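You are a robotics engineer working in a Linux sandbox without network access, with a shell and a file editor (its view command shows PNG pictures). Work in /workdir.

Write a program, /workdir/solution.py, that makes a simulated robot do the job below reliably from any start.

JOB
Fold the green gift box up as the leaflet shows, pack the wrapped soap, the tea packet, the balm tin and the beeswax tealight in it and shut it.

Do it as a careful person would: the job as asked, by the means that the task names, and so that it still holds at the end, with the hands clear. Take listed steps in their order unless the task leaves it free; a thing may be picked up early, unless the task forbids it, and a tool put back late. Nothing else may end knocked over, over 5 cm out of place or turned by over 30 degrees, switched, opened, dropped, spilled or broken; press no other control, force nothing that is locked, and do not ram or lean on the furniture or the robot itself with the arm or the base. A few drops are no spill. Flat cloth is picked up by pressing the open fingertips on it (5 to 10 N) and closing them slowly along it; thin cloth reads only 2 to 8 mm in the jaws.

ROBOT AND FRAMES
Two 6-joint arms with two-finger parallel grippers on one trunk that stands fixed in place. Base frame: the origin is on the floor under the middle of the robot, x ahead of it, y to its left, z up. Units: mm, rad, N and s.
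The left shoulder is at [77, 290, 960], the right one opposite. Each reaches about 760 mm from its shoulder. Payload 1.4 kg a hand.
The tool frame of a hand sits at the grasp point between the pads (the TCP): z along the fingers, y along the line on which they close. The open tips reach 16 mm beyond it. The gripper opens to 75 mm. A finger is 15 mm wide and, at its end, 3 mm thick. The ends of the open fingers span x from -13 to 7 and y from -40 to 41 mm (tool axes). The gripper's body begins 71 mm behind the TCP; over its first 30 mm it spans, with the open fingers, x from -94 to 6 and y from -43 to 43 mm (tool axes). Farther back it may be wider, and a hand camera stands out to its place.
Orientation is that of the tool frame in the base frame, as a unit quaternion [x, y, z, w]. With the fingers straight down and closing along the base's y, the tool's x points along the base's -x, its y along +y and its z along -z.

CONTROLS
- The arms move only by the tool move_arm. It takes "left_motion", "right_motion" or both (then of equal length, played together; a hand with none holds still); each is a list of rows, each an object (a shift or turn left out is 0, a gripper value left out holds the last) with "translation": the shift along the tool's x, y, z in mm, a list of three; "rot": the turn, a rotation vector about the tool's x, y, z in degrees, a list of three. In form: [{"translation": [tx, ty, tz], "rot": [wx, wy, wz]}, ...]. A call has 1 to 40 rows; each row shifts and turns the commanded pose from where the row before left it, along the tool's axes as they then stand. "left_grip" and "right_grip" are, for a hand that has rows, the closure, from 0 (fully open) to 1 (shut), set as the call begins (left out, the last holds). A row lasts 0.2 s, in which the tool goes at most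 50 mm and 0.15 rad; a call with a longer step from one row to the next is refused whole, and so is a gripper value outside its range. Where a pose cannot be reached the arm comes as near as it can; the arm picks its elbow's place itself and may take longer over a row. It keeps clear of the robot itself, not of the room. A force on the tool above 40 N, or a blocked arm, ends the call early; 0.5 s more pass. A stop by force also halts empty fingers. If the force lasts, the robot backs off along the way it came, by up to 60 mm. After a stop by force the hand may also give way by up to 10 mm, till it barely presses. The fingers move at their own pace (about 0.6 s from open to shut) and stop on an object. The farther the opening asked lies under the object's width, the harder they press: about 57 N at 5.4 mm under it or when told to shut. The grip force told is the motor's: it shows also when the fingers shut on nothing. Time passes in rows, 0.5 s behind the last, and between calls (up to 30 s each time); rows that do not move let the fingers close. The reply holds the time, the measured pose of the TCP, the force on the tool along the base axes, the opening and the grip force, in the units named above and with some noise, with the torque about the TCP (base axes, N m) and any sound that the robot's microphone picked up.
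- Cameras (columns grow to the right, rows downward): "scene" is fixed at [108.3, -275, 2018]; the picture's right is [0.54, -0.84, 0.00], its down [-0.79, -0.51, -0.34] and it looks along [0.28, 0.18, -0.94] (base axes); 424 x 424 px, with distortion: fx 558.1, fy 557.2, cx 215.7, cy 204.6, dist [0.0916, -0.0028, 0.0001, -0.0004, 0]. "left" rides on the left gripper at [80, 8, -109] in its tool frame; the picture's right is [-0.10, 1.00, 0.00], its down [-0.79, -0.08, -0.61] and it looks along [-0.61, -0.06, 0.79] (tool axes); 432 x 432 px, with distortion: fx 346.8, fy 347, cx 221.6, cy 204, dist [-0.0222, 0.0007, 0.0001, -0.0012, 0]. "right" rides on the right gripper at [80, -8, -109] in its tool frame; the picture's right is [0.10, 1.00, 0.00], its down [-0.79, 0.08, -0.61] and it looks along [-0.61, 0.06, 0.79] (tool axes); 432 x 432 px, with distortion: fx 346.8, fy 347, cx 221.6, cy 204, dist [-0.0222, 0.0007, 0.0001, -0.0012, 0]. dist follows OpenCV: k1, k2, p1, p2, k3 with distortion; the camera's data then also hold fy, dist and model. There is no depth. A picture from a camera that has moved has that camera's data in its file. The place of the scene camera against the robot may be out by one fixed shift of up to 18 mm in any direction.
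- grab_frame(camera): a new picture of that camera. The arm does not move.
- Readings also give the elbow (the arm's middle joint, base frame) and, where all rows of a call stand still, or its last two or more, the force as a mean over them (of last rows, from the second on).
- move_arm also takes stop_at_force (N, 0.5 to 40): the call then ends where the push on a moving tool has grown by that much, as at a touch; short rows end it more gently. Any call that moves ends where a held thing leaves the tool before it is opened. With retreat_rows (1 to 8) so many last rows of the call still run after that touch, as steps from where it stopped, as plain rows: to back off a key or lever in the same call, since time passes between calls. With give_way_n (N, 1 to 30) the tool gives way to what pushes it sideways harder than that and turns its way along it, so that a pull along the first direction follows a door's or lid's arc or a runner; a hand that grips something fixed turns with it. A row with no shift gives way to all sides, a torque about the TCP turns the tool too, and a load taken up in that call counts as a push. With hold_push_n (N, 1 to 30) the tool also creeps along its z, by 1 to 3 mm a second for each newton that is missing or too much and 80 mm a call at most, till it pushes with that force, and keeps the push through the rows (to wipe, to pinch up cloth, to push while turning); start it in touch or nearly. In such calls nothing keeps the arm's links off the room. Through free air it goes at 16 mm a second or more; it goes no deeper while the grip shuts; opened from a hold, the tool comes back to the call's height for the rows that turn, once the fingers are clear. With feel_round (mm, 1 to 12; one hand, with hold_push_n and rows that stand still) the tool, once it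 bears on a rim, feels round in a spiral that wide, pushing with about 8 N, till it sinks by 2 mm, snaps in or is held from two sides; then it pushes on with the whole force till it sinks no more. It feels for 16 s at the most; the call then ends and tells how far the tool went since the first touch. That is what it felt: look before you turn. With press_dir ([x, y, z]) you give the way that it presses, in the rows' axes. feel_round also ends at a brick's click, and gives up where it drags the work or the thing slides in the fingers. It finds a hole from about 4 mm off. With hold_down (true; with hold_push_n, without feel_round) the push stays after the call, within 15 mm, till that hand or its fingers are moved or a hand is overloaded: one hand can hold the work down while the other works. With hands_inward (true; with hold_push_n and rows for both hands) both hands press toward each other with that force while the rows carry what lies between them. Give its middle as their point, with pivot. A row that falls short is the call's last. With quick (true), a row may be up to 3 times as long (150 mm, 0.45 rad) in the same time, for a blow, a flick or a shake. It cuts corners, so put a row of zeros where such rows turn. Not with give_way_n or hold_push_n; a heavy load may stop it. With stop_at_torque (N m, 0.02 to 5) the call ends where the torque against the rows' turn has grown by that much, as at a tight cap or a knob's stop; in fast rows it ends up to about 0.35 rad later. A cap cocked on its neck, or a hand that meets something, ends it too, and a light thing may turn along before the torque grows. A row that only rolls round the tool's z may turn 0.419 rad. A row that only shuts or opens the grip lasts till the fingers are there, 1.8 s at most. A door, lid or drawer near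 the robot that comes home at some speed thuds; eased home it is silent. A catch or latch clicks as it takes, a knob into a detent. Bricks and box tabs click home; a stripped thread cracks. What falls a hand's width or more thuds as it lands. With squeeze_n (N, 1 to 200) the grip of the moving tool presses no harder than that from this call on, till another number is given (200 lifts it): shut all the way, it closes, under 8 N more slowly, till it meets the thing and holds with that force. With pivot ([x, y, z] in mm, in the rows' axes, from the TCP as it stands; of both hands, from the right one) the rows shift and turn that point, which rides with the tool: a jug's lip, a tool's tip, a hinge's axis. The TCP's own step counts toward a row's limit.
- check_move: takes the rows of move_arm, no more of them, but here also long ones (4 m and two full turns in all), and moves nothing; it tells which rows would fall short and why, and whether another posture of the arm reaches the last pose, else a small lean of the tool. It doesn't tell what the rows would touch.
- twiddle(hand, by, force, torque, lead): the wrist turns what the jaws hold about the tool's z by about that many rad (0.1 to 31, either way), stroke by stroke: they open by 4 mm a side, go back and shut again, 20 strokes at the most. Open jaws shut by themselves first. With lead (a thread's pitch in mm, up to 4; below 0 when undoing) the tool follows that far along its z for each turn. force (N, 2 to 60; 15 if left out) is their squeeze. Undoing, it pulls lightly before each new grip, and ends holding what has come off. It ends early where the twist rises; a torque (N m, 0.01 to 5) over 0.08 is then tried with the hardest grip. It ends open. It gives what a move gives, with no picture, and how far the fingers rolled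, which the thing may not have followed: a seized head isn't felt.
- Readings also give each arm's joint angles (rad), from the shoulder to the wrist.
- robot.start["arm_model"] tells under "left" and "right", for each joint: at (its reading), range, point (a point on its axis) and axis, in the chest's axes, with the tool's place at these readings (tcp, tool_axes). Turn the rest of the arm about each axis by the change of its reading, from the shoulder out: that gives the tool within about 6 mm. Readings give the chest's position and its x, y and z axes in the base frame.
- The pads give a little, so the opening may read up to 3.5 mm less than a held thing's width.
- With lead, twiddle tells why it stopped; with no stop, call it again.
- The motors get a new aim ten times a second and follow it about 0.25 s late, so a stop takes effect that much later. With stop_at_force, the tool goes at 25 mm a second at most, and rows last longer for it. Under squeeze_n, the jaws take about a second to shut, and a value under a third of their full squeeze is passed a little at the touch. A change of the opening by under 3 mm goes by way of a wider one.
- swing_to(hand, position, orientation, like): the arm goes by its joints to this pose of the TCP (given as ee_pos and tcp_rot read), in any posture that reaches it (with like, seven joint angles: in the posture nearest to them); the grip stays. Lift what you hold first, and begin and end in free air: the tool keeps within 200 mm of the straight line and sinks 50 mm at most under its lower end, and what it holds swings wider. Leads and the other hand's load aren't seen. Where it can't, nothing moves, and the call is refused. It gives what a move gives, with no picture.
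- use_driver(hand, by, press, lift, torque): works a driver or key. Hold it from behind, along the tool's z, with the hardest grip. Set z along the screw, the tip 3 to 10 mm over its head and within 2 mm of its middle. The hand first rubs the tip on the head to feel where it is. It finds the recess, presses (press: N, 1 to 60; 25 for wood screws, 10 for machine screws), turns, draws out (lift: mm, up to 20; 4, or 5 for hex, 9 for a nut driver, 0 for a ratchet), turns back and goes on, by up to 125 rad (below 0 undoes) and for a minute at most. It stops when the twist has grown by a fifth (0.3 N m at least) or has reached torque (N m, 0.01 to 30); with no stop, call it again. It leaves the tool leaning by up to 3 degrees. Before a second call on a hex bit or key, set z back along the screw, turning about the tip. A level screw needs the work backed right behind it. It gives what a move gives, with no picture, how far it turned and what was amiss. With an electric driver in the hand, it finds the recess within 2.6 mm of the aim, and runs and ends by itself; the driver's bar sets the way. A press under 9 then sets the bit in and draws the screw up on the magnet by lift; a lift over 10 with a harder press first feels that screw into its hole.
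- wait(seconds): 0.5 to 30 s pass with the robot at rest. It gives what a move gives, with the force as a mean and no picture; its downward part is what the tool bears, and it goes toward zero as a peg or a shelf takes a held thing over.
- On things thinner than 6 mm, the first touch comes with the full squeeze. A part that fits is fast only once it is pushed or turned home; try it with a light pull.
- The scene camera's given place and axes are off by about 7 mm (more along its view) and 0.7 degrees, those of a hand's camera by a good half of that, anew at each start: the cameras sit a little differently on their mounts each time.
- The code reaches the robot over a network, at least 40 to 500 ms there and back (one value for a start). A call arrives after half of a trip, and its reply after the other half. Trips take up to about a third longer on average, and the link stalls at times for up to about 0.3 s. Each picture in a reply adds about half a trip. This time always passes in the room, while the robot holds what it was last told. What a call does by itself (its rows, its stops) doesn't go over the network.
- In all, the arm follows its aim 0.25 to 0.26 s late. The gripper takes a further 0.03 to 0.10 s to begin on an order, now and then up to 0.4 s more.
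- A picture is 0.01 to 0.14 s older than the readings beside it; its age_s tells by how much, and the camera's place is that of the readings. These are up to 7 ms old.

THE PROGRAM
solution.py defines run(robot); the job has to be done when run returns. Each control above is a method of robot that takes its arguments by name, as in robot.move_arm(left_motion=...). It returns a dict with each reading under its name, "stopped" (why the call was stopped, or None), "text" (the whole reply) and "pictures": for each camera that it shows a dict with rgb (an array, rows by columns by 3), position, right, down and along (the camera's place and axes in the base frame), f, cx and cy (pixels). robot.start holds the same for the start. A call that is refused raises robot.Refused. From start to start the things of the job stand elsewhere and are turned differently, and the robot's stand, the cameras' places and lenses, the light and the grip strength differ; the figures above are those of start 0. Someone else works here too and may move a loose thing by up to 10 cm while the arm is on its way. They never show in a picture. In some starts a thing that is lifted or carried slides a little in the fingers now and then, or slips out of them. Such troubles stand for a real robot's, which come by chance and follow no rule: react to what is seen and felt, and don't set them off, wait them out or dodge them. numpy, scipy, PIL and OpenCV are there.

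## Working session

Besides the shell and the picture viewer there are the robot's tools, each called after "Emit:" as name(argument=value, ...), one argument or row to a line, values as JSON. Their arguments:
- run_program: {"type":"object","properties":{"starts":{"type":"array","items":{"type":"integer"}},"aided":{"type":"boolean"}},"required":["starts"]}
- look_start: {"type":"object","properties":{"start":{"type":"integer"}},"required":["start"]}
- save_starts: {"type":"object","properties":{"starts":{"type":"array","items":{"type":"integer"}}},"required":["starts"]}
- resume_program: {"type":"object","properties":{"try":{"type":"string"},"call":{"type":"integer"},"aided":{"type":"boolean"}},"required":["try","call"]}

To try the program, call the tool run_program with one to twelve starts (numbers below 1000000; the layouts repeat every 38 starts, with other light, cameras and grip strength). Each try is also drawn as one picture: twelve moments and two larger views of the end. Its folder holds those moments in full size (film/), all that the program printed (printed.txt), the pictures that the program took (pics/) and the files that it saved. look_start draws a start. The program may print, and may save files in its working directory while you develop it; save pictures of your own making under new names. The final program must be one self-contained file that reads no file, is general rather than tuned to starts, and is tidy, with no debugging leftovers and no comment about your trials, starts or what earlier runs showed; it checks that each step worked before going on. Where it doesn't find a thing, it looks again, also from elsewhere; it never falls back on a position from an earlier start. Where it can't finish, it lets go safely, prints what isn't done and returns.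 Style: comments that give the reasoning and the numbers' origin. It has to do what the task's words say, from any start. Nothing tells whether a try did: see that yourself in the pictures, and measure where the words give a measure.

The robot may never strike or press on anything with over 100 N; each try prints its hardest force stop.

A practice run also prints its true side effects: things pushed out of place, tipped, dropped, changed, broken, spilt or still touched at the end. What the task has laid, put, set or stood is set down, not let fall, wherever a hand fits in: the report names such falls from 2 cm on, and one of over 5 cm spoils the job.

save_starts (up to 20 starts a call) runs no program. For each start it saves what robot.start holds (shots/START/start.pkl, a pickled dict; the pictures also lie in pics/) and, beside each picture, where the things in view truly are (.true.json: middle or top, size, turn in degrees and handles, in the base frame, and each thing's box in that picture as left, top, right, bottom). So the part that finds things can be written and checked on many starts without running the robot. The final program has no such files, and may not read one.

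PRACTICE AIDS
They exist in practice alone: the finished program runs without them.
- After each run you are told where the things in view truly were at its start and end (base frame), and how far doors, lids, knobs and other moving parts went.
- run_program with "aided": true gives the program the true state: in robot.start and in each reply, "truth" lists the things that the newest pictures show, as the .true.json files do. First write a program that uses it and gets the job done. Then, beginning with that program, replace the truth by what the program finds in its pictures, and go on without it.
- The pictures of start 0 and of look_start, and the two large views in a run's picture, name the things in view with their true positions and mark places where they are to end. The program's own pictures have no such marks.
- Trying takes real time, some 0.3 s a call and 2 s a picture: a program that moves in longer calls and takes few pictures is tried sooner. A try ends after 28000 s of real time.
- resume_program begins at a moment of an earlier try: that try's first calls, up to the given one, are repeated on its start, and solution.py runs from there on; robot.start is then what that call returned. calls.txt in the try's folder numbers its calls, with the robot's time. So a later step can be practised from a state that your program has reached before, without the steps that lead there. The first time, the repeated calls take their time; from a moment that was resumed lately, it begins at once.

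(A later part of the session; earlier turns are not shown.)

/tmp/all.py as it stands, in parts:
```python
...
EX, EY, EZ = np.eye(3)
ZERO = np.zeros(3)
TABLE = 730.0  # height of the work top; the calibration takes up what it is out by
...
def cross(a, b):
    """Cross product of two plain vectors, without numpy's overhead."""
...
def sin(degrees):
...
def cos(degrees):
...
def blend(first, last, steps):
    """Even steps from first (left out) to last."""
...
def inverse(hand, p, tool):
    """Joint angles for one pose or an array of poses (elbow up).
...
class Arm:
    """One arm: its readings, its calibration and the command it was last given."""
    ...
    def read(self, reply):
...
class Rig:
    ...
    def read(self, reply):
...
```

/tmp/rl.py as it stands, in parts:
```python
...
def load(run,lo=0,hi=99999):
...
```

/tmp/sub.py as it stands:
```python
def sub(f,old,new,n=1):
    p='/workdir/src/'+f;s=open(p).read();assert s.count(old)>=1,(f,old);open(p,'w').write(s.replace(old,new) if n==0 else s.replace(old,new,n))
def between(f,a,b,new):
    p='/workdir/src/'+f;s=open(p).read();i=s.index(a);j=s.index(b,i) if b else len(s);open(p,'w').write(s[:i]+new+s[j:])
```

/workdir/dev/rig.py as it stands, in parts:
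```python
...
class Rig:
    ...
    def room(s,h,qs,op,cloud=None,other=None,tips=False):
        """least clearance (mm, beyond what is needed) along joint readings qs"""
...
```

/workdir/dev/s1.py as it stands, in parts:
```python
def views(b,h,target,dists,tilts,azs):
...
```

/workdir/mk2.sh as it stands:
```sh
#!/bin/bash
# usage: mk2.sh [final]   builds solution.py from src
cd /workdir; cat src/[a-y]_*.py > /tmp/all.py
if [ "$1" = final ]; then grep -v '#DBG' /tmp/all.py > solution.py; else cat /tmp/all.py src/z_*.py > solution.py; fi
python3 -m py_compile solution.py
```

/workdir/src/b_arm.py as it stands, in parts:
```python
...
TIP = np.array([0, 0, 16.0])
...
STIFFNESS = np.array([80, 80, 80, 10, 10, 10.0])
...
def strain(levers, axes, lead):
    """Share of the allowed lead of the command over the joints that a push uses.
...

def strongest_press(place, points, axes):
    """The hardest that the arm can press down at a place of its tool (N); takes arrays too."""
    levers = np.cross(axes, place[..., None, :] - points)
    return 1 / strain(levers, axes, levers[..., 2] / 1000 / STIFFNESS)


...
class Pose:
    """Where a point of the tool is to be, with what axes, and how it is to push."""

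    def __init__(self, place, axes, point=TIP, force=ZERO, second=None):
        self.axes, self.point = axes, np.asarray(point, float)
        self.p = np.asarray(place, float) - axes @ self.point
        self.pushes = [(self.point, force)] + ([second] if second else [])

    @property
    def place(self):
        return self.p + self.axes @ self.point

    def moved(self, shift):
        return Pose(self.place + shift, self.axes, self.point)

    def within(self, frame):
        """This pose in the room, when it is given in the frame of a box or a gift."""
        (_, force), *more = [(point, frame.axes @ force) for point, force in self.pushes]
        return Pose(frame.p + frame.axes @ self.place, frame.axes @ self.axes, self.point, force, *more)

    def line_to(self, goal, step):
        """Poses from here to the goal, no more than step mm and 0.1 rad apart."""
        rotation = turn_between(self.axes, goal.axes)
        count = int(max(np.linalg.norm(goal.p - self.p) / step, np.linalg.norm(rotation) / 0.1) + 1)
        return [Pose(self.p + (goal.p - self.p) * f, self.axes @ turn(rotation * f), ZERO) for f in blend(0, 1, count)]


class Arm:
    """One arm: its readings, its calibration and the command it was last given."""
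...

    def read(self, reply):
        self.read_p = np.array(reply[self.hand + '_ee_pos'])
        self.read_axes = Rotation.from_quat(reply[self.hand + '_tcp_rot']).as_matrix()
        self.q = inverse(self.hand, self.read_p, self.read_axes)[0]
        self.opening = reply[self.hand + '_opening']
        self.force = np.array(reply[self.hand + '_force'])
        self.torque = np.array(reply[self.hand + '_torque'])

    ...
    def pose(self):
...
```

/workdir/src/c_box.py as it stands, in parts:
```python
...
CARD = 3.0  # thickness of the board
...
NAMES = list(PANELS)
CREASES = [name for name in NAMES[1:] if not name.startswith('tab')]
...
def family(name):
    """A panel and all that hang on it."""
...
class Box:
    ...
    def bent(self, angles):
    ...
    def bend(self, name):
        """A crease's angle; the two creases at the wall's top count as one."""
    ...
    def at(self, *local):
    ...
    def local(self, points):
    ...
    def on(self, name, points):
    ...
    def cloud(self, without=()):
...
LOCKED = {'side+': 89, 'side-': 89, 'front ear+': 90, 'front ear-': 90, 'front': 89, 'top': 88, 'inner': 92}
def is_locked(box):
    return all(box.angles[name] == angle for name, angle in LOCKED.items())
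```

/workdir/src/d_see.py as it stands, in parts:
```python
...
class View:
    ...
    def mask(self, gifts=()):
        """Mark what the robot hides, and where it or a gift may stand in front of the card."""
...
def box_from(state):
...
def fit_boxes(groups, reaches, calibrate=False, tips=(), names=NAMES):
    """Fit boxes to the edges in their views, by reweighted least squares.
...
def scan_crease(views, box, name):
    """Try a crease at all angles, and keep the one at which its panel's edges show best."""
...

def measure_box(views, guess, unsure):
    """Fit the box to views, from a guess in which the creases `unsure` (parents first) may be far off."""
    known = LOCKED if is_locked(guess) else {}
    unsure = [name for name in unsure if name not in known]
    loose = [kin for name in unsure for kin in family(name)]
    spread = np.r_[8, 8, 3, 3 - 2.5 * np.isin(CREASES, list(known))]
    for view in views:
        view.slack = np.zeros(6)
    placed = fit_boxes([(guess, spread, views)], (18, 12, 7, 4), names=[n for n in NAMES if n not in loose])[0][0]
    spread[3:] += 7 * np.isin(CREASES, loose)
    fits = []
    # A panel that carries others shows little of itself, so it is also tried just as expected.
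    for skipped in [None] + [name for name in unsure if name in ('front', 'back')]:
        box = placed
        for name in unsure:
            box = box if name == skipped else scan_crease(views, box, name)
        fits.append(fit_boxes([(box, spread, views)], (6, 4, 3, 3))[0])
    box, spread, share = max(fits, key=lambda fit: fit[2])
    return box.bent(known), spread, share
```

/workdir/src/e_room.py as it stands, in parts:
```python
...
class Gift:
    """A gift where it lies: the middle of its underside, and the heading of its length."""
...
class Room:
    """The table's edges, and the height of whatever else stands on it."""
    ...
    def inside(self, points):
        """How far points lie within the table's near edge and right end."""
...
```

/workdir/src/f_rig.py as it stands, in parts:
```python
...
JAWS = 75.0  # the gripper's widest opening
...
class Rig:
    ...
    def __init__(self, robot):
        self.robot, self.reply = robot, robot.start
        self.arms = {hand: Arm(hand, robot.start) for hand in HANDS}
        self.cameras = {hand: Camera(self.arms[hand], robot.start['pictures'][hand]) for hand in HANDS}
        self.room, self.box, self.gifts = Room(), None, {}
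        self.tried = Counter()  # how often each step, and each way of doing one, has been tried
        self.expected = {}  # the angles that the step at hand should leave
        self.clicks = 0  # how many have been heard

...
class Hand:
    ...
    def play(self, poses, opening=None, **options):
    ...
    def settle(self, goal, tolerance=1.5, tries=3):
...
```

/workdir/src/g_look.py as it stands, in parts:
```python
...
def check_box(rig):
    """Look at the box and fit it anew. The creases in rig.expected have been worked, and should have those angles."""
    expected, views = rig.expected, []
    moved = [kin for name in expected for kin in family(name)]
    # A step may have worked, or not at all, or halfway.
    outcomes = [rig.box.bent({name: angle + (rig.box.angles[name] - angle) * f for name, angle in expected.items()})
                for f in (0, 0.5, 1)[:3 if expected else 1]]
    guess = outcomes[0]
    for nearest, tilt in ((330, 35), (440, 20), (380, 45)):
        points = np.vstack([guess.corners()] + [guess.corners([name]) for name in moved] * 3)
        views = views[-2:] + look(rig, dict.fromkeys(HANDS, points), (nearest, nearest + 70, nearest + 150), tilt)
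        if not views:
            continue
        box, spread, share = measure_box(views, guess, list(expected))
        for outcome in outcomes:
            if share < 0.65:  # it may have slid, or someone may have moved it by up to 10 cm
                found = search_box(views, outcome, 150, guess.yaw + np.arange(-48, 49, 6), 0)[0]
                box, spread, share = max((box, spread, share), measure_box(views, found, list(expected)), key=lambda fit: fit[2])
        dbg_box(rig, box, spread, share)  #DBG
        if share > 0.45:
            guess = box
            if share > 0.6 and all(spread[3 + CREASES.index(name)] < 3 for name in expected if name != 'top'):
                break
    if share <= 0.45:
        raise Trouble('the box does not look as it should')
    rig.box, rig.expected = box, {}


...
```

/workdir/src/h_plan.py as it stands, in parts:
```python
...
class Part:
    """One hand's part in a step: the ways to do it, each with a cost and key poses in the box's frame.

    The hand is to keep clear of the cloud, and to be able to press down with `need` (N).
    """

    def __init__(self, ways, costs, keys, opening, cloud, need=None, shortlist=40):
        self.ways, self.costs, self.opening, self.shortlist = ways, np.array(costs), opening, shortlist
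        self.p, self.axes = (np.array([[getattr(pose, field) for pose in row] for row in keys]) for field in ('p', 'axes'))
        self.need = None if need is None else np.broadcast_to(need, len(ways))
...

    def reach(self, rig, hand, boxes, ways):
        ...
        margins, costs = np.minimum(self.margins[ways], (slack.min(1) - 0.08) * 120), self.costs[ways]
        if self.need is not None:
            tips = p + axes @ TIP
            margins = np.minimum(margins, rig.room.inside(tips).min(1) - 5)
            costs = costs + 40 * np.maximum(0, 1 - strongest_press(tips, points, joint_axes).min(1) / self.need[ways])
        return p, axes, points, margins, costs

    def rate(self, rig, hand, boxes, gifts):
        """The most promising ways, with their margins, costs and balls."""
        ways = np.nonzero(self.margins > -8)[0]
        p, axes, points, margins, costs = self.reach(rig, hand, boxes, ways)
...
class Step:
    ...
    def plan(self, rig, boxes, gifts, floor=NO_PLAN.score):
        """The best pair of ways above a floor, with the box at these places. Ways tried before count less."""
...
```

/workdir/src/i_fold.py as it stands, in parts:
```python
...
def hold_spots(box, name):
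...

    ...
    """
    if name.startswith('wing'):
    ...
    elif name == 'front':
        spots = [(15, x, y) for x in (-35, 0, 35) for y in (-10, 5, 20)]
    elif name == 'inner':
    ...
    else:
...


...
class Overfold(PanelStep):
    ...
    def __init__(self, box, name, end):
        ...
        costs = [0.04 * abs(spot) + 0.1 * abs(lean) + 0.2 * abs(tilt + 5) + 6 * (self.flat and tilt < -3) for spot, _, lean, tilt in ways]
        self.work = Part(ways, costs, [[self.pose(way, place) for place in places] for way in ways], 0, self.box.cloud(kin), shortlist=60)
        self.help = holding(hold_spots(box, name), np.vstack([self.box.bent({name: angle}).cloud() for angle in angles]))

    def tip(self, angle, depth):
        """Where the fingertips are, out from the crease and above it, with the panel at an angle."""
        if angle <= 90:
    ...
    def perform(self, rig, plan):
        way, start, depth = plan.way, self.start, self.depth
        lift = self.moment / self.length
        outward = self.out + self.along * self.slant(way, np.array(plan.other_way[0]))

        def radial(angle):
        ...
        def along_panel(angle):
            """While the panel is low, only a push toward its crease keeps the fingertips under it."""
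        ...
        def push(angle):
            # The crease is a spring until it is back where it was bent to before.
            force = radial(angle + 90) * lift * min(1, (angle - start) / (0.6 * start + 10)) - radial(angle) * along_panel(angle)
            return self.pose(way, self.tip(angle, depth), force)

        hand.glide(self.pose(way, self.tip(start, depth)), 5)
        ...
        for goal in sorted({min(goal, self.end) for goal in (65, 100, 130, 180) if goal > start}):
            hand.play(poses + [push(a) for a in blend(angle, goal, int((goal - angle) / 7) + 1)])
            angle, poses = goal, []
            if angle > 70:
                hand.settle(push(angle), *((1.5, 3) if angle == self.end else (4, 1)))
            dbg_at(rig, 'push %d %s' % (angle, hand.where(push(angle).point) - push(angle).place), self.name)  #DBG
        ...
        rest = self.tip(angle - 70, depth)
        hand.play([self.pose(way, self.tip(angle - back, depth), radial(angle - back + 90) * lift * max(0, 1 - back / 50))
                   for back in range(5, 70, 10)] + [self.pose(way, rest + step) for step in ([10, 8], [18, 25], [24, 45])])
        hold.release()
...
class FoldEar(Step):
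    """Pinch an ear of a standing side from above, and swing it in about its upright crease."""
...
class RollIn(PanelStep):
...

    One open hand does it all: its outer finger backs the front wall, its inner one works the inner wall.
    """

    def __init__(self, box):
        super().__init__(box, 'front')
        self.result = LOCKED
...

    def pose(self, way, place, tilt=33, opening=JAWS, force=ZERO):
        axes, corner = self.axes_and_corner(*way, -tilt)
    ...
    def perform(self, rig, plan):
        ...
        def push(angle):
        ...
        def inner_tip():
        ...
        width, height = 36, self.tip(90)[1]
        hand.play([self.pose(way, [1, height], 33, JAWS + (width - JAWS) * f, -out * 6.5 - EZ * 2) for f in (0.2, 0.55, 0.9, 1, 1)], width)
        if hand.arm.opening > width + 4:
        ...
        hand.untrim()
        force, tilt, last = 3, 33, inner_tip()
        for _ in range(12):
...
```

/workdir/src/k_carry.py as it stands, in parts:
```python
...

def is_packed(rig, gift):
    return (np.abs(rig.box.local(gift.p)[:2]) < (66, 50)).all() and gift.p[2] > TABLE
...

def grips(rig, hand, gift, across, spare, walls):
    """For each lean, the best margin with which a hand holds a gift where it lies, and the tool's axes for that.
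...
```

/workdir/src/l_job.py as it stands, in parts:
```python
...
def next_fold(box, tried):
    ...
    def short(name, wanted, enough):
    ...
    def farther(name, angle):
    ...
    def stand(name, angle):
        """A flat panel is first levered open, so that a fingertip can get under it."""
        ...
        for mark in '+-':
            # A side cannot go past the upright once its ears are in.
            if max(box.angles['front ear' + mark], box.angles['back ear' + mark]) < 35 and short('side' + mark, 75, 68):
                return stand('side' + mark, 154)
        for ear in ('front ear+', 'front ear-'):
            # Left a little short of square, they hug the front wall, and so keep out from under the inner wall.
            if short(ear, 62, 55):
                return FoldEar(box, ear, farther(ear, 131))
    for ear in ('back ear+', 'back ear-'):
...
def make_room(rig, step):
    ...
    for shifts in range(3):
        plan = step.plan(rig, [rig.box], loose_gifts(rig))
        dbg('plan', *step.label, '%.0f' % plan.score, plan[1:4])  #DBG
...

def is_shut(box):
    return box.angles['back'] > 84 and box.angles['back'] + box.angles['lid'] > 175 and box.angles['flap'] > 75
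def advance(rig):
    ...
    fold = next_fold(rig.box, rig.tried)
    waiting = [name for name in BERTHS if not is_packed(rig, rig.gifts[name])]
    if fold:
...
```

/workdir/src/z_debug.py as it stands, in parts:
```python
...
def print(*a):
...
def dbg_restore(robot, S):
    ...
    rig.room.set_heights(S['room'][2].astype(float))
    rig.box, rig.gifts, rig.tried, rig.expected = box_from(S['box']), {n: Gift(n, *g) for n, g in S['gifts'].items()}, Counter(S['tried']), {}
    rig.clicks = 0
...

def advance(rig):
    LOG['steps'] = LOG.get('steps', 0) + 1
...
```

```bash
cd /workdir; python3 /tmp/mv2.py 063 6 right 775 796 | cut -c1-150; python3 - <<'E'
exec(open('/tmp/lib.py').read())
np.set_printoptions(precision=2)
L=pickle.load(open('/workdir/runs/063_start6/log.pkl','rb'));M=dict(L['moves'])
for n in range(776,796):
    if n in M:
        a=Arm('right',M[n]);print(n,a.q,inverse('right',a.read_p,a.read_axes)[1].round(2), M[n]['right_joint angles'])
E
sed -n '/^668 carry/,/^690/p' runs/063_start6/lines.txt | cut -c1-200;  sed -n '/^680 carry/,/^709/p' runs/063_start7/lines.txt | cut -c1-200
```

```text
775 t1711 tip [ 242. -519.  985.] local [-113. -267.  255.] z [   8.    2. -100.] x [-97. -22.  -8.] F [-2.  2. -2.] op 47.7 low 272 
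776 t1719 tip [567. 115. 788.] local [ 61. 423.  58.] z [ 47.  43. -77.] x [-56. -52. -64.] F [ -7. -10.   0.] op 73.4 low 192 
778 t1722 tip [565.  99. 751.] local [ 63. 407.  21.] z [ 46.  41. -79.] x [-58. -54. -61.] F [0. 2. 1.] op 73.4 low 158 
779 t1723 tip [569. 101. 747.] local [ 66. 411.  17.] z [ 47.  43. -77.] x [-56. -53. -63.] F [ 2.  5. -1.] op 73.4 low 152 
780 t1724 tip [567. 100. 743.] local [ 65. 409.  13.] z [ 46.  42. -78.] x [-57. -53. -63.] F [ 7. 11. -2.] op 73.4 low 148 
781 t1726 tip [570. 103. 759.] local [ 67. 412.  29.] z [ 47.  44. -77.] x [-57. -52. -64.] F [ 7. 10. -2.] op 73.4 low 163 
782 t1727 tip [570. 104. 749.] local [ 67. 413.  19.] z [ 48.  44. -76.] x [-56. -51. -65.] F [-3. -4.  1.] op 73.4 low 152 
783 t1729 tip [569. 107. 735.] local [ 65. 416.   5.] z [ 48.  44. -76.] x [-56. -52. -65.] F [-6. -9.  3.] op 73.4 low 138 
784 t1730 tip [581. 117. 762.] local [ 75. 428.  32.] z [ 50.  48. -73.] x [-53. -49. -69.] F [-5. -7.  1.] op 73.4 low 160 
785 t1737 tip [579. 116. 761.] local [ 73. 427.  31.] z [ 49.  47. -73.] x [-54. -50. -68.] F [1. 1. 0.] op 0.0 low 160 
786 t1738 tip [586. 116. 762.] local [ 79. 429.  32.] z [ 49.  47. -73.] x [-54. -50. -68.] F [-7. -9.  2.] op 0.0 low 161 
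787 t1740 tip [560. 103. 811.] local [ 57. 411.  81.] z [ 48.  45. -76.] x [-55. -52. -65.] F [ 9.  9. -0.] op 0.0 low 214 
788 t1745 tip [500.  10. 864.] local [ 20. 306. 134.] z [ 31.  31. -90.] x [  9. -95. -30.] F [ 5.  8. -0.] op 0.0 low 247 
791 t1751 tip [576. 115. 792.] local [ 70. 425.  62.] z [ 48.  45. -75.] x [-56. -51. -66.] F [2. 2. 1.] op 73.7 low 194 
793 t1753 tip [565. 104. 749.] local [ 62. 412.  19.] z [ 46.  41. -79.] x [-58. -54. -62.] F [4. 6. 1.] op 73.7 low 155 
794 t1754 tip [563. 102. 736.] local [ 60. 410.   6.] z [ 46.  42. -79.] x [-58. -54. -62.] F [-3. -7.  1.] op 73.7 low 142 STOP
795 t1756 tip [563. 102. 736.] local [ 60. 410.   6.] z [ 46.  42. -79.] x [-58. -54. -62.] F [-4. -4.  1.] op 73.7 low 142 
796 t1758 tip [563. 103. 736.] local [ 61. 411.   6.] z [ 46.  42. -79.] x [-58. -54. -62.] F [2. 1. 1.] op 73.7 low 143 
776 [0.72 1.26 0.64 0.48 1.7  0.14] 0.06 [0.719, 1.258, 0.0, 0.642, 0.476, 1.702, 0.14]
778 [0.7  1.28 0.73 0.4  1.7  0.13] 0.11 [0.702, 1.279, 0.0, 0.731, 0.405, 1.698, 0.127]
779 [0.7  1.28 0.76 0.35 1.69 0.12] 0.13 [0.7, 1.279, 0.0, 0.761, 0.347, 1.689, 0.122]
780 [0.7  1.28 0.77 0.34 1.69 0.13] 0.14 [0.7, 1.279, 0.0, 0.773, 0.344, 1.689, 0.127]
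781 [0.7  1.25 0.78 0.34 1.69 0.13] 0.15 [0.698, 1.248, 0.0, 0.784, 0.34, 1.689, 0.133]
782 [0.7  1.26 0.81 0.29 1.69 0.14] 0.17 [0.7, 1.257, 0.0, 0.813, 0.291, 1.689, 0.136]
783 [0.71 1.29 0.8  0.27 1.69 0.13] 0.16 [0.707, 1.293, 0.0, 0.796, 0.276, 1.691, 0.131]
784 [0.7  1.29 0.72 0.3  1.69 0.12] 0.11 [0.705, 1.286, 0.0, 0.726, 0.298, 1.689, 0.124]
785 [0.71 1.29 0.72 0.31 1.69 0.12] 0.11 [0.705, 1.29, 0.0, 0.717, 0.314, 1.689, 0.124]
786 [0.7  1.33 0.64 0.35 1.69 0.12] 0.06 [0.7, 1.33, 0.0, 0.634, 0.356, 1.688, 0.12]
787 [0.71 1.12 0.84 0.4  1.69 0.13] 0.19 [0.71, 1.115, 0.0, 0.846, 0.4, 1.693, 0.131]
788 [ 0.69  0.77  1.19  0.66  1.63 -0.72] 0.52 [0.693, 0.775, 0.0, 1.183, 0.665, 1.63, -0.719]
791 [0.71 1.28 0.6  0.48 1.7  0.14] 0.04 [0.709, 1.278, 0.0, 0.6, 0.475, 1.698, 0.136]
793 [0.71 1.3  0.71 0.4  1.7  0.14] 0.1 [0.707, 1.299, 0.0, 0.707, 0.403, 1.698, 0.136]
794 [0.71 1.29 0.76 0.35 1.69 0.13] 0.13 [0.707, 1.297, 0.0, 0.761, 0.349, 1.695, 0.134]
795 [0.71 1.3  0.76 0.35 1.69 0.13] 0.13 [0.707, 1.297, 0.0, 0.761, 0.351, 1.695, 0.134]
668 carry tea packet 7 right 0 [390. 253.] -> [ 394.2 -247. ] -13
671   traced tea packet 1.26 [390. 253. 730.] 150 [-3. -2.  0.] 150 | ([397.0, 247.0, 739.0], -29.0)
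679   tea packet gripped 59.4 [385.9 252.  742. ] | ([395.0, 249.0, 739.0], -30.0, 0)
686   tea packet down 59.4 [ 395.2 -246.2  732.4] | ([405.0, -250.0, 743.0], -12.0, 0)
689   traced tea packet 1.33 [ 394.2 -247.   733. ] -13 [1. 3. 0.] -13 | ([405.0, -250.0, 742.0], -13.0)
690   tea packet left [ 395.2 -244.   733. ] | ([405.0, -250.0, 742.0], -13.0, 0)
680 carry balm tin 7 right 0 [505. 161.] -> [ 449.  -225.2] -1
682   traced balm tin 0.91 [505. 161. 730.] 0 None None | ([498.0, 163.0, 739.0], -47.0)
685   gift balm tin 2 ['0.17+0.31'] [508. 164. 730.] 0 | ([498.0, 163.0, 739.0], -47.0)
685   state 683 cpu 58
685 pack balm tin 6
685 carry balm tin 6 right 0 [508. 164.] -> [ 449.  -225.2] -1
687   traced balm tin 0.93 [508. 164. 730.] 0 [0. 2. 0.] 0 | ([498.0, 163.0, 739.0], -47.0)
694   balm tin gripped 48.6 [509.3 167.5 743.9] | ([498.0, 164.0, 739.0], -48.0, 0)
705   balm tin down 48.6 [ 447.2 -225.   730.5] | ([437.0, -228.0, 742.0], -49.0, 0)
708   traced balm tin 1.19 [ 449.  -225.2  733. ] -1 [-4. -1.  0.] 0 | ([437.0, -228.0, 742.0], -49.0)
709   balm tin left [ 445.  -226.2  733. ] | ([437.0, -228.0, 742.0], -49.0, 0)
```

```bash
cd /workdir; cp -r src keep/src_1530; cat > /tmp/e1.py <<'E'
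exec(open('/tmp/sub.py').read())
# A: sides
sub('b_arm.py','''def strongest_press(place, points, axes):
    """The hardest that the arm can press down at a place of its tool (N); takes arrays too."""
    levers = np.cross(axes, place[..., None, :] - points)
    return 1 / strain(levers, axes, levers[..., 2] / 1000 / STIFFNESS)''','''def strongest_press(place, points, axes, way):
    """The hardest that the arm can press one way at a place of its tool (N); takes arrays too."""
    levers = np.cross(axes, place[..., None, :] - points)
    return 1 / strain(levers, axes, levers @ way / 1000 / STIFFNESS)''')
sub('h_plan.py','''    The hand is to keep clear of the cloud, and to be able to press down with `need` (N).
    """

    def __init__(self, ways, costs, keys, opening, cloud, need=None, shortlist=40):
        self.ways, self.costs, self.opening, self.shortlist = ways, np.array(costs), opening, shortlist
''','''    The hand is to keep clear of the cloud, and to be able to press down with `need` (N),
    and to give the `last_push` (a force) at its last key pose.
    """

    def __init__(self, ways, costs, keys, opening, cloud, need=None, shortlist=40, last_push=None):
        self.ways, self.costs, self.opening, self.shortlist = ways, np.array(costs), opening, shortlist
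        self.last_push = last_push
''')
sub('h_plan.py','''        if self.need is not None:
            tips = p + axes @ TIP
            margins = np.minimum(margins, rig.room.inside(tips).min(1) - 5)
            costs = costs + 40 * np.maximum(0, 1 - strongest_press(tips, points, joint_axes).min(1) / self.need[ways])
''','''        tips = p + axes @ TIP
        if self.need is not None:
            margins = np.minimum(margins, rig.room.inside(tips).min(1) - 5)
            costs = costs + 40 * np.maximum(0, 1 - strongest_press(tips, points, joint_axes, EZ).min(1) / self.need[ways])
        if self.last_push is not None:
            share = strongest_press(tips[:, -1], points[:, -1], joint_axes[:, -1], boxes[-1].axes @ self.last_push)
            costs = costs + 30 * np.maximum(0, 1 - share)
''')
sub('i_fold.py','''        self.work = Part(ways, costs, [[self.pose(way, place) for place in places] for way in ways], 0, self.box.cloud(kin), shortlist=60)
''','''        self.work = Part(ways, costs, [[self.pose(way, place) for place in places] for way in ways], 0, self.box.cloud(kin),
                         shortlist=60, last_push=(EZ * cos(end) - self.out * sin(end)) * self.resistance(end))
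''')
sub('i_fold.py','''    def tip(self, angle, depth):
        """Where the fingertips are, out''','''    def resistance(self, angle):
        """The force (N) that turns the panel on. From 134 degrees a side's ears bear on the card beneath, and must bend too."""
        return self.moment / self.length + self.name.startswith('side') * np.interp(angle, (134, 148), (0, 10))

    def tip(self, angle, depth):
        """Where the fingertips are, out''')
sub('i_fold.py','''            force = radial(angle + 90) * lift * min(1, (angle - start) / (0.6 * start + 10)) - radial(angle) * along_panel(angle)
            return self.pose(way, self.tip(angle, depth), force)
''','''            across = self.resistance(angle) * min(1, (angle - start) / (0.6 * start + 10))
            return self.pose(way, self.tip(angle, depth), radial(angle + 90) * across - radial(angle) * along_panel(angle))
''')
sub('i_fold.py','''            hand.play(poses + [push(a) for a in blend(angle, goal, int((goal - angle) / 7) + 1)])
            angle, poses = goal, []
            if angle > 70:
                hand.settle(push(angle), *((1.5, 3) if angle == self.end else (4, 1)))''','''            hand.play(poses + [push(a) for a in blend(angle, goal, int((goal - angle) / (7 if angle < 130 else 4)) + 1)])
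            angle, poses = goal, []
            if angle > 70:
                hand.settle(push(angle), *((1.5, 4) if angle == self.end else (4, 1)))''')
sub('i_fold.py','''        hand.play([self.pose(way, self.tip(angle - back, depth), radial(angle - back + 90) * lift * max(0, 1 - back / 50))
                   for back in range(5, 70, 10)]''','''        hand.play([self.pose(way, self.tip(angle - back, depth), radial(angle - back + 90) * self.resistance(angle - 1.5 * back) * max(0, 1 - back / 50))
                   for back in (3, 8, *range(15, 70, 10))]''')
sub('i_fold.py','''        way, start, depth = plan.way, self.start, self.depth
        lift = self.moment / self.length
''','''        way, start, depth = plan.way, self.start, self.depth
''')
sub('l_job.py',"short('side' + mark, 75, 68):\n                return stand('side' + mark, 154)","short('side' + mark, 83, 79):\n                return stand('side' + mark, 155)")
sub('l_job.py',"            # A side cannot go past the upright once its ears are in.\n","            # A side that leans out jams the inner wall with its ear, and cannot be bent farther once the ears are in.\n")
sub('l_job.py','''            # Left a little short of square, they hug the front wall, and so keep out from under the inner wall.
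            if short(ear, 62, 55):
                return FoldEar(box, ear, farther(ear, 131))''','''            if short(ear, 80, 72):
                return FoldEar(box, ear, farther(ear, 160))''')
# B
sub('i_fold.py','def pose(self, way, place, tilt=33, opening=JAWS, force=ZERO):','def pose(self, way, place, tilt=TILT, opening=JAWS, force=ZERO):')
sub('i_fold.py','''its inner one works the inner wall.
    """
''','''its inner one works the inner wall.
    """

    TILT = 40  # brings the inner finger over the inner wall's edge, which stands out level
''')
sub('i_fold.py','[1, height], 33, JAWS','[1, height], self.TILT, JAWS')
sub('i_fold.py','force, tilt, last = 3, 33, inner_tip()','force, tilt, last = 3, self.TILT, inner_tip()')
# C
sub('f_rig.py',"self.room, self.box, self.gifts = Room(), None, {}","self.room, self.gifts, self._box = Room(), {}, None")
sub('f_rig.py','''    def read(self, reply):
        self.reply = reply
''','''    @property
    def box(self):
        return self._box

    @box.setter
    def box(self, box):
        """The gifts that are in the box move with it."""
        self.gifts = {name: Gift(name, box.at(*self._box.local(gift.p)), gift.yaw + box.yaw - self._box.yaw) if self.is_packed(gift) else gift
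                      for name, gift in self.gifts.items()}
        self._box = box

    def is_packed(self, gift):
        return gift.p[2] > TABLE + CARD / 2 and (np.abs(self.box.local(gift.p)[:2]) < (66, 50)).all()

    def loose_gifts(self):
        return [gift for gift in self.gifts.values() if not self.is_packed(gift)]

    def read(self, reply):
        self.reply = reply
''')
between('k_carry.py','def is_packed(rig, gift):','def grips(','')
import re,glob
for f in glob.glob('/workdir/src/*.py'):
    s=open(f).read();t=s.replace('loose_gifts(rig)','rig.loose_gifts()').replace('is_packed(rig, ','rig.is_packed(')
    if t!=s: open(f,'w').write(t)
sub('z_debug.py',"rig.box, rig.gifts, rig.tried, rig.expected = box_from","rig._box, rig.gifts, rig.tried, rig.expected = box_from")
between('l_job.py','def is_shut(box):','def advance(rig)','')
sub('c_box.py','''    return all(box.angles[name] == angle for name, angle in LOCKED.items())
''','''    return all(box.angles[name] == angle for name, angle in LOCKED.items())


def is_shut(box):
    """Only a flap that is tucked in lets the lid down level, and keeps it from springing up again."""
    return box.angles['back'] > 82 and box.angles['back'] + box.angles['lid'] > 174
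''')
# E
sub('i_fold.py',"spots = [(15, x, y) for x in (-35, 0, 35) for y in (-10, 5, 20)]","spots = [(17, x, y) for x in (-35, 0, 35) for y in (-10, 5, 20)]")
E
python3 /tmp/e1.py; cat src/e_room.py | sed -n 1,140p
```

```text
# ---------------------------------------------------------------- the gifts and the table

PURPLE, PALE, YELLOW = range(3)
# Half length, half width, radius of the corners, height, and the colour that marks it.
GIFT_SHAPES = {
    'soap': (30, 20, 2, 18, PURPLE),
    'tea packet': (30, 22, 1, 18, PALE),
    'tealight': (19.5, 19.5, 19.5, 16, YELLOW),
    'balm tin': (25, 25, 25, 18, PALE),
}
TIN_LABEL = 21.3  # radius of the orange label inside the tin's bare rim


class Gift:
    """A gift where it lies: the middle of its underside, and the heading of its length."""

    def __init__(self, name, p, yaw=0.0):
        self.name, self.p, self.yaw, self.axes = name, np.array(p, float), yaw, spin(yaw)
        length, width, self.corner, self.height, self.colour = GIFT_SHAPES[name]
        self.half, self.round = np.array([length, width]), self.corner == length

    def corners(self, grown=0.0):
        """Points around the underside, then around the top."""
        angles = np.arange(7.5, 360, 15)
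        ways = np.c_[cos(angles), sin(angles)]
        outline = np.c_[np.sign(ways) * (self.half - self.corner) + ways * (self.corner + grown), 0 * angles]
        return self.p + np.vstack([outline, outline + EZ * self.height]) @ self.axes.T

    def side_distance(self, points):
        beyond = np.abs((points - self.p) @ self.axes[:, :2]) - self.half + self.corner
        return np.linalg.norm(np.maximum(beyond, 0), axis=-1) - self.corner

    def distance(self, points):
        side, above = self.side_distance(points), points[..., 2] - self.p[2] - self.height
        return np.where(above > 0, np.hypot(np.maximum(side, 0), above), side)


def colour_shares(view):
    """Brightness, and the shares of red, green and blue in it."""
    rgb = cv2.GaussianBlur(view.rgb, (0, 0), 0.7)
    total = rgb.sum(-1)
    return total, *np.moveaxis(rgb, -1, 0) / (total + 10)


def ramp(value, none, full):
    return np.clip((value - none) / (full - none), 0, 1).astype(np.float32)


def gift_colours(view):
    """How purple, pale and yellow each pixel is.

    Blue's share is 0.2 on wood and 0.3 on white; the yellow measure is 0.12 on
    wood and 0.24 on wax. Glare shifts both, hence the wide ramps.
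    """
    total, red, green, blue = colour_shares(view)
    lit = ramp(total, 130, 220) * ramp(view.greenness, 0.12, 0.05)
    purple = ramp(green, 0.315, 0.295) * ramp(blue, 0.28, 0.33) * ramp(total, 80, 140)
    yellow = ramp(green - blue - 0.6 * (red - green), 0.05, 0.24)
    return np.dstack([purple, ramp(blue, 0.21, 0.3) * lit * (1 - purple), yellow * lit])


def gift_pattern(gift, cell, level, view=None):
    """Weights by colour that give 1 on a perfect match: its colour within its outline, none just outside."""
    half = int(50 / cell)

    def area(grown, part=slice(None)):
        points = view.feet(gift.corners(grown)[part], level) if view else gift.corners(grown)
        fine = np.zeros((4 * (2 * half + 1),) * 2, np.float32)
        paint(fine, ((points - gift.p) / cell + half) * 4 + 1.5, 1)
        return cv2.resize(fine, None, fx=0.25, fy=0.25, interpolation=cv2.INTER_AREA)

    def even(weights):
        return weights / weights.sum()

    body, top = area(0), slice(24, None)
    around = even(area(5) - body)
    pattern = np.zeros(body.shape + (3,), np.float32)
    if gift.name == 'balm tin':
        label = area(TIN_LABEL - gift.corner, top)
        pattern[..., YELLOW] = 0.6 * (even(label) - even(body - label))
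        pattern[..., PALE] = 0.6 * (even(body - label) - around / 2 - even(label) / 2)
    else:
        # Print covers the middle, and it is the rim that tells the place.
        pattern[..., gift.colour] = even(body - 0.6 * area(-7, top)) - around
    if gift.name == 'tealight':
        # The tin's label is nearly as yellow, but has a pale rim.
        pattern[..., PALE] = 0.7 * (even(area(12) - area(8)) - even(area(6) - area(2)))
    return pattern


def match_gift(gift, views, low, high, cell, yaws):
    """Places over an area, the gift's best match at each, and the heading among yaws that gives it.

    On coarse cells the views are merged; on fine ones each has its own outline, sides and all.
    """
    fine, half = cell < 2, int(50 / cell)
    level = gift.p[2] - TABLE + gift.height * (1 if fine else 0.6)
    grid = table_grid(low - half * cell, high + (half + 0.5) * cell, cell, level)
    places = grid[half:-half, half:-half] - EZ * (level + TABLE - gift.p[2])
    layers = []
    for view, colours in views:
        pixels = view.project(grid)
        shown = view.shows(pixels).astype(np.float32)
        if shown[half:-half, half:-half].any():
            layers.append((view, shown, sample(colours, pixels) * shown[..., None]))
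    if layers and not fine:
        count = sum(shown for _, shown, _ in layers)
        layers = [(None, np.minimum(count, 1), sum(layer[2] for layer in layers) / np.maximum(count, 1)[..., None])]
    scores = []
    for yaw in yaws:
        total = weight = np.zeros(places.shape[:2])
        for view, shown, colours in layers:
            pattern = gift_pattern(Gift(gift.name, gift.p, yaw), cell, level, view)
            extent = np.abs(pattern).sum(-1)
            share = ramp(cv2.matchTemplate(shown, extent / extent.sum(), cv2.TM_CCORR), 0.6, 1)
            total, weight = total + share * cv2.matchTemplate(colours, pattern, cv2.TM_CCORR), weight + share
        scores.append(total / (weight + 0.15))
    return places.reshape(-1, 3), np.max(scores, 0).ravel(), np.array(yaws)[np.argmax(scores, 0).ravel()]


def weakest_side(gift, views):
    """Contrast across the poorest quarter of a gift's outline. A corner of some larger thing has none there."""
    inset, colour = (TIN_LABEL - gift.corner, YELLOW) if gift.name == 'balm tin' else (0, gift.colour)
    total, count = np.zeros(48), np.zeros(48)
    for view, colours in views:
        outline = gift.corners(inset)[24 * bool(inset):]
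        hull = cv2.convexHull(view.feet(outline, gift.p[2] - TABLE)[:, :2].astype(np.float32))[:, 0] - gift.p[:2]
        middle = (hull.min(0) + hull.max(0)) / 2
        ways = np.c_[cos(np.arange(48) * 7.5), sin(np.arange(48) * 7.5)]
        normals = (np.roll(hull, -1, 0) - hull) @ [[0, -1], [1, 0]]
        radii = 1 / (ways @ normals.T / (((hull - middle) * normals).sum(1) + 1e-9)).max(1)
        pixels = view.project(gift.p + np.stack([np.c_[middle + ways * (radii[:, None] + d), 0 * radii] for d in (-2.5, 2.5)]))
        shown = view.shows(pixels).all(0)
        inner, outer = sample(colours, pixels)[..., colour]
        total, count = total + shown * (inner - outer), count + shown
    total, count = (ndimage.uniform_filter1d(a, 12, mode='wrap') for a in (total, count))
    return (total / (count + 0.1)).min()


def find_gift(name, views, low, high, others=(), floor=0.0):
```

```bash
cd /workdir; sed -n 140,300p src/e_room.py; python3 /tmp/steps.py 063 9 | tail -12; python3 /tmp/steps.py 063 7 | head -8
```

```text
def find_gift(name, views, low, high, others=(), floor=0.0):
    """Search an area for a gift that lies at the height floor; None if it does not show."""
    views = [(view, gift_colours(view)) for view in views]
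    gift = Gift(name, [0, 0, TABLE + floor])
    steps = np.arange(1) if gift.round else np.arange(-3, 4)
    places, scores, yaws = match_gift(gift, views, np.array(low[:2], float), np.array(high[:2], float), 3.0,
                                      [0] if gift.round else range(0, 180, 15))
    for other in others:
        scores *= (other.name == name) | (other.side_distance(places) > 5)
    best = 0.4, None
    find_gift.score = []  #DBG
    for _ in range(3):
        k = scores.argmax()
        if scores[k] < 0.12 or best[0] > 1.0:
            break
        gift = Gift(name, places[k], yaws[k])
        scores *= np.linalg.norm(places - gift.p, axis=1) > 30
        for reach, cell, step in ((9, 1.5, 5), (3, 1.0, 1.5)):
            near, match, turned = match_gift(gift, views, gift.p[:2] - reach, gift.p[:2] + reach, cell, gift.yaw + step * steps)
            gift = Gift(name, near[match.argmax()], turned[match.argmax()])
        side = weakest_side(gift, views)
        find_gift.score.append("%.2f+%.2f" % (match.max(), side))  #DBG
        if side > 0.08 and match.max() + side > best[0]:
            best = match.max() + side, gift
    return best[1]


def gift_outline(view, gift):
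    """Points 3 mm apart on the level edges of a gift that a camera sees, and the edges' directions."""
    ring = gift.corners()[:24]
    lengths = np.r_[0, np.cumsum(np.linalg.norm(np.roll(ring, -1, 0) - ring, axis=1))]
    marks = np.arange(0, lengths[-1], 3)
    below, ahead = (np.column_stack([np.interp(at, lengths[:-1], axis, period=lengths[-1]) for axis in ring.T])
                    for at in (marks, marks + 0.1))
    ways = unit(ahead - below)
    facing = (np.cross(ways, EZ) * (view.p - below)).sum(1) > 0
    return np.vstack([below + EZ * gift.height, below[facing]]), np.vstack([ways, ways[facing]])


def trace_gift(view, gift, box):
    """Find a gift in a close-up, within 18 mm and 15 degrees of where it should be; None if it is not there.

    From so near, glare and shade spoil the colours, so it goes by the outline.
    """
    total, red, green, blue = colour_shares(view)
    layers = np.dstack([np.log(total + 30) / 0.03, blue / 0.005, (green - red) / 0.005])  # in units of the wood's grain
    down, right = np.gradient(cv2.GaussianBlur(layers, (0, 0), 1), axis=(0, 1))
    # Each pixel's edge as a vector at twice its angle, so that both contrasts count alike; none is longer than 1.
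    edges = np.dstack([(right ** 2 - down ** 2).sum(-1), 2 * (right * down).sum(-1)])
    edges /= 1 + (right ** 2 + down ** 2).sum(-1, keepdims=True)
    shifts = table_grid((-18, -18), (19, 19), 1.0, -TABLE).reshape(-1, 1, 3)
    best = 0.92, None  # a gift scores over 1; a wrong place that shares two of its sides, up to 0.85
    trace_gift.score = 0  #DBG
    for yaw in [0] if gift.round else gift.yaw + np.arange(-15, 16, 3):
        points, ways = gift_outline(view, Gift(gift.name, gift.p, yaw))
        pixels, (across, along) = view.project(points + shifts), unit(view.project(points + ways) - view.project(points)).T
        shown = view.shows(pixels) & (box.cast(view.p, points - view.p)[0] > 0.97)
        votes = shown * (sample(edges, pixels) * np.c_[along ** 2 - across ** 2, -2 * across * along]).sum(-1)
        side = np.eye(4)[np.round((heading(ways.T) - yaw) / 90).astype(int) % 4]
        scores = votes.sum(1) / (shown.sum(1) + 5) + 0.5 * np.sort(votes @ side / (shown @ side + 2))[:, 1]
        trace_gift.score = max(trace_gift.score, scores.max())  #DBG
        if scores.max() > best[0]:
            best = scores.max(), Gift(gift.name, gift.p + shifts[scores.argmax(), 0], yaw)
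    return best[1]


class Room:
    """The table's edges, and the height of whatever else stands on it."""

    CELL = 10.0
    LOW, HIGH = np.array([100.0, -700.0, TABLE]), np.array([1000.0, 800.0])
    EASEL, EASEL_SLOPE = 280.0, 2.2  # the leaflet's stand: its height, and its rise per mm behind its foot
    GEAR, TUBE = 145.0, 85.0  # heights of the tallest candle gear and of the mould tubes

    def __init__(self):
        self.near = self.right = None
        self.grid = table_grid(self.LOW, self.HIGH, self.CELL)
        self.assume(490)

    def assume(self, reach):
        """Until they are seen, reckon with low things up to x = reach, and the easel's height beyond."""
        self.set_heights(np.where(self.grid[..., 0] > reach, self.EASEL, self.TUBE))

    def set_heights(self, heights):
        self.heights = heights
        free = np.arange(0, 420, self.CELL) >= heights[..., None]
        self.field = (ndimage.distance_transform_edt(free) - 0.5) * self.CELL

    def distance(self, points):
        cells = np.moveaxis((points - self.LOW) / self.CELL, -1, 0)
        return ndimage.map_coordinates(self.field, cells, order=1, mode='nearest')

    def inside(self, points):
        """How far points lie within the table's near edge and right end."""
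        return np.minimum(points[..., 0] - self.near, points[..., 1] - self.right)

    def find_edges(self, views):
        """The top is more yellow than the floor; its edges run along the base's axes."""
        cell, low = 4.0, np.array([100.0, -700.0])
        grid = table_grid(low, (750, 300), cell)
        steps = [[], []]
        for view in views:
            pixels = view.project(grid)
            red, green, blue = np.moveaxis(sample(view.rgb, pixels), -1, 0)
            yellow = np.where(view.shows(pixels) & (sample(view.greenness, pixels) < 0.05), green - blue, np.nan)
            for axis in (0, 1):
                steps[axis].append(np.clip(np.roll(yellow, -2, axis) - np.roll(yellow, 2, axis), -20, 20))
        edges = []
        for axis in (0, 1):
            step = np.array(steps[axis])
            rise = np.nansum(step, (0, 2 - axis)) / (np.isfinite(step).sum((0, 2 - axis)) + 150)
            rise = ndimage.uniform_filter1d(rise, 4)[:100]
            edges.append(low[axis] + (rise.argmax() - 0.5) * cell)
        self.near, self.right = edges

    def find_things(self, views, from_above, box, gifts):
        """Map what stands on the table: it is where no picture sees wood, the card or a gift."""
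        on_table = self.inside(self.grid) > 8
        unknown = on_table & (cKDTree(box.cloud()[:, :2]).query(self.grid[..., :2], distance_upper_bound=20)[0] > 20)
        taken = unknown.copy()
        for view in views:
            view.mask(gifts)
            total, _, green, blue = colour_shares(view)
            pixels = view.project(self.grid)
            wood = view.shows(pixels) & unknown & (np.abs(sample(blue, pixels) - 0.2) < 0.06)
            if wood.sum() > 30:
                usual = [np.median(sample(image, pixels)[wood]) for image in (total, green, blue)]
                bare = (total > 0.3 * usual[0]) & (np.abs(green - usual[1]) < 0.022) & (np.abs(blue - usual[2]) < 0.055)
                bare = cv2.blur((bare | (view.covered > 0)).astype(np.float32), (5, 5))
                taken &= ~(view.shows(pixels) & (sample(bare, pixels) > 0.7))
        taken = ndimage.binary_opening(taken, np.ones((3, 3)))
        depth = np.cumsum(taken, 0) - np.maximum.accumulate(np.cumsum(taken, 0) * ~taken, 0)
        heights = taken * np.clip(depth * self.CELL * self.EASEL_SLOPE, self.GEAR, self.EASEL)
        tubes = self.find_tubes(from_above) * on_table
        # The tubes stand in a group past the gifts, and one may have been missed: keep above all from the first one on.
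        past = self.grid[0, :, 1] > max([gift.p[1] + 25 for gift in gifts] + [box.corners()[:, 1].max()])
        tubes |= np.maximum.accumulate(tubes.any(0) & past) & on_table
        self.set_heights(np.maximum(heights, tubes * (self.TUBE + 5)))

    def find_tubes(self, views):
        """The mould tubes have the colour of the wood; only the pale rings of their mouths show."""
        cell = self.CELL / 5
        grid = table_grid(self.LOW, self.HIGH, cell, self.TUBE)
        radii = np.hypot(*np.mgrid[-13:14, -13:14]) * cell
        ring, around = (ramp(np.abs(radii - radius), 2.5, 0.5) for radius in (15.5, 21))
        total = weight = 0
        for view in views:
            pixels = view.project(grid)
            shown = ((sample(view.covered, pixels) == 0) & view.camera.within(pixels)).astype(np.float32)
            share = ramp(cv2.filter2D(shown, -1, around / around.sum()), 0.6, 1)
            pale = sample(gift_colours(view)[..., PALE], pixels) * shown
            match = cv2.filter2D(pale, -1, ring / ring.sum() - 1.5 * around / around.sum())
            total, weight = total + share * cv2.dilate(match, np.ones((3, 3))), weight + share
        self.dbg = total / (weight + 0.3)  #DBG
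        mouths = (total / (weight + 0.3) > 0.27).astype(np.uint8)
        return cv2.dilate(mouths, (radii < 20).astype(np.uint8))[::5, ::5] > 0
237/524s Ov top 10R [.90 459 -148 30 front 0 top 90] 
266/574s Ov front -7R [.76 450 -138 28 front 48 top 81 inner 59] 
298/626s RollIn front 12R [.73 449 -137 28 front 91 top 92 inner 92] 
338/705s RollIn front 11R [.76 449 -137 28 front 31 top 90 inner 99 fe- 60] 
377/783s Ov front 3R [.91 449 -136 29 front 4 top 28 inner -0] 
395/817s front ear- 14R [.91 449 -137 29 side- 78 fe- 77] 
414/852s Ov top 7R [.90 449 -136 29 front 5 top 93] 
436/889s Ov front -8R [.79 447 -132 29 front 51 top 78 inner -7] 
460/929s RollIn front 8R [.87 445 -130 29 front 53 top 95] 
480/969s RollIn front 6R [.87 445 -129 29 front 53 top 96] 
512/1025s RollIn front 1R [.87 442 -124 29 front 53 top 93] 
533/1066s RollIn front -1R [.85 442 -120 30 front 53 top 94]

42/118s Lv side+ -40R ->463 -200 -30 2 carry tea shift [.79 475 -208 -20 ] shift [.79 470 -199 -27 ] 
81/217s Lv side+ 2R [.87 464 -194 -28 side+ 56 be+ -8] 
100/255s Ov side+ -2R [.89 463 -193 -28 side+ 12 fe+ -1 be+ 1] 
122/301s Ov side+ -4R [.88 462 -192 -28 side+ 81 fe+ -2 be+ -2] 
143/347s Lv side- -0R [.80 461 -193 -28 side- 21] 
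162/389s Ov side- 6L [.88 460 -194 -28 side- 82 fe- -16 be- -15] 
179/425s front ear+ 11R [.80 460 -193 -28 side+ 79 fe+ 67] 
```

```bash
cd /workdir; cat > /tmp/e2.py <<'E'
exec(open('/tmp/sub.py').read())
between('d_see.py','def measure_box(',None,'''def measure_box(views, guess, before):
    """Fit the box to views. The creases in `before` (parents first) have been worked from those angles, and may be far off the guess."""
    known = LOCKED if is_locked(guess) else {}
    unsure = [name for name in before if name not in known]
    loose = [kin for name in unsure for kin in family(name)]
    spread = np.r_[8, 8, 3, 3 - 2.5 * np.isin(CREASES, list(known))]
    for view in views:
        view.slack = np.zeros(6)
    placed = fit_boxes([(guess, spread, views)], (18, 12, 7, 4), names=[n for n in NAMES if n not in loose])[0][0]
    spread[3:] += 7 * np.isin(CREASES, loose)
    # A wall that carries other panels shows little of itself, so it is also tried as expected, as it was, and halfway.
    trials = [{}] + [{name: angle} for name in unsure if name in ('front', 'back')
                     for angle in np.linspace(guess.angles[name], before[name], 1 + 2 * (abs(guess.angles[name] - before[name]) > 8))]
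    fits = []
    for given in trials:
        box = placed.bent(given)
        for name in unsure:
            if name not in given and name not in hidden_creases(box):
                box = scan_crease(views, box, name)
        fits.append(fit_boxes([(box, spread, views)], (6, 4, 3, 3))[0])
    box, spread, share = max(fits, key=lambda fit: fit[2])
    return box.bent(known), spread, share
''')
sub('c_box.py','''box.angles['back'] + box.angles['lid'] > 174
''','''box.angles['back'] + box.angles['lid'] > 174


def hidden_creases(box):
    return ['flap'] if is_shut(box) else []
''')
sub('g_look.py',"    expected, views = rig.expected, []\n","    expected, views = rig.expected, []\n    before = {name: rig.box.angles[name] for name in expected}\n")
sub('g_look.py',"rig.box.bent({name: angle + (rig.box.angles[name] - angle) * f","rig.box.bent({name: angle + (before[name] - angle) * f")
sub('g_look.py',"list(expected))","before)",0)
sub('g_look.py',"for name in expected if name != 'top'):","for name in expected if name not in ['top'] + hidden_creases(box)):")
E
python3 /tmp/e2.py; ./mk2.sh; cat > /tmp/tfit.py <<'E'
# refit logged fits: usage tfit.py RUN starts.. filter
exec(open('/tmp/rl.py').read())
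np.set_printoptions(precision=1)
def refit(run,keep):
    L=pickle.load(open(f'/workdir/runs/{run}/log.pkl','rb'));last=None
    for f in L['fits']:
        first=last is None or f['n']-last>3;last=f['n']
        if not first or not keep(f): continue
        _,V=load(run,f['n']-1,f['n'])
        for v in V: v.mask([Gift(n,*g) for n,g in v.S['gifts'].items()])
        b0=box_from(f['guess']);ex=f['expected'];t=time.time()
        box,sp,sh=measure_box(V,b0.bent(ex),{n:b0.angles[n] for n in ex});old=box_from(f['fit']);T=f['truth']
        tb=lambda n:T[n]['now']+(T['inner']['now'] if n=='top' else 0)
        bad=max([abs(box.bend(n)-tb(n)) for n in ex if n in T],default=0)
        print(run,f['n'],'%.2f>%.2f'%(f['share'],sh),' '.join('%s %.0f>%.0f|%.0f'%(n,old.bend(n),box.bend(n),tb(n)) for n in ex if n in T),'%.1fs'%(time.time()-t),'BAD' if bad>8 else '',flush=True)
if __name__=='__main__':
    for s in sys.argv[2].split(','): refit(f'{sys.argv[1]}_start{s}',eval('lambda f:'+sys.argv[3]))
E
(python3 /tmp/tfit.py 063 9,6,7 "{'front','back'}&set(f['expected'])" > /tmp/o1.txt 2>&1 &  python3 /tmp/tfit.py 063 12,0,2 "{'front','back'}&set(f['expected'])" > /tmp/o2.txt 2>&1; wait); cat /tmp/o1.txt /tmp/o2.txt
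```

```text
063_start9 266 0.90>0.90 front 0>0|0 top 88>88|88 0.3s 
063_start9 298 0.76>0.91 front 48>8|8 top 140>87|88 0.6s 
063_start9 338 0.73>0.73 front 91>91|5 top 184>184|87 0.6s BAD
063_start9 377 0.76>0.76 front 31>31|5 top 189>189|72 0.3s BAD
063_start9 395 0.91>0.91 front 4>4|4 top 27>27|27 0.6s 
063_start9 436 0.90>0.90 front 5>5|5 top 91>91|91 0.4s 
063_start9 460 0.79>0.79 front 51>51|50 top 71>71|72 0.6s 
063_start9 480 0.87>0.87 front 53>53|52 top 88>88|90 0.4s 
063_start9 512 0.87>0.87 front 53>53|52 top 90>90|92 0.4s 
063_start9 533 0.87>0.87 front 53>53|52 top 88>88|90 0.4s 
063_start9 553 0.85>0.85 front 53>53|52 top 88>88|90 0.4s 
063_start6 312 0.86>0.86 front 1>1|0 top 87>87|89 0.4s 
063_start6 332 0.82>0.82 front 51>51|51 top 70>70|71 0.6s 
063_start6 363 0.79>0.79 front 52>52|53 top 89>89|90 0.3s 
063_start6 394 0.87>0.87 front 53>53|53 top 94>94|97 0.3s 
063_start6 425 0.85>0.85 front 53>53|53 top 94>94|97 0.3s 
063_start6 632 0.77>0.08 back 26>-1|27 lid 1>4|-0 1.0s BAD
063_start6 645 0.82>0.82 back 45>45|44 lid 8>8|9 1.1s 
063_start6 906 0.91>0.51 back 87>98|88 lid 92>81|95 flap 77>86|84 1.1s BAD
063_start7 330 0.85>0.85 front 1>1|0 top 86>86|89 0.4s 
063_start7 355 0.81>0.81 front 48>48|48 top 70>70|71 0.6s 
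063_start7 376 0.80>0.80 front 51>51|51 top 86>86|88 0.4s 
063_start7 566 0.74>0.74 back 44>44|43 lid 5>5|7 0.9s 
063_start7 795 0.89>0.54 back 87>98|88 lid 92>80|95 flap 72>46|84 1.2s BAD
063_start12 241 0.88>0.88 front 1>1|0 top 88>88|90 0.4s 
063_start12 265 0.88>0.88 front 49>49|49 top 70>70|71 0.6s 
063_start12 286 0.82>0.82 front 50>50|50 top 88>88|89 0.4s 
063_start12 305 0.78>0.78 front 50>50|50 top 88>88|89 0.4s 
063_start12 324 0.78>0.78 front 50>50|50 top 88>88|89 0.4s 
063_start12 355 0.77>0.77 front 52>52|52 top 90>90|90 0.4s 
063_start12 555 0.73>0.73 back 44>44|43 lid 8>8|9 0.9s 
063_start12 748 0.85>0.85 back 87>87|88 lid 92>92|95 flap 72>86|84 1.0s 
063_start2 327 0.89>0.89 front 1>1|0 top 83>83|86 0.4s 
063_start2 350 0.85>0.85 front 50>50|50 top 67>67|68 0.6s 
063_start2 371 0.81>0.81 front 52>52|52 top 84>84|85 0.3s 
063_start2 390 0.81>0.81 front 52>52|52 top 84>84|85 0.3s 
063_start2 410 0.81>0.81 front 52>52|52 top 84>84|85 0.4s 
063_start2 442 0.86>0.86 front 53>53|53 top 85>85|86 0.4s 
063_start2 462 0.83>0.83 front 53>53|53 top 83>83|85 0.4s 
063_start2 482 0.81>0.81 front 53>53|53 top 84>84|85 0.4s 
```

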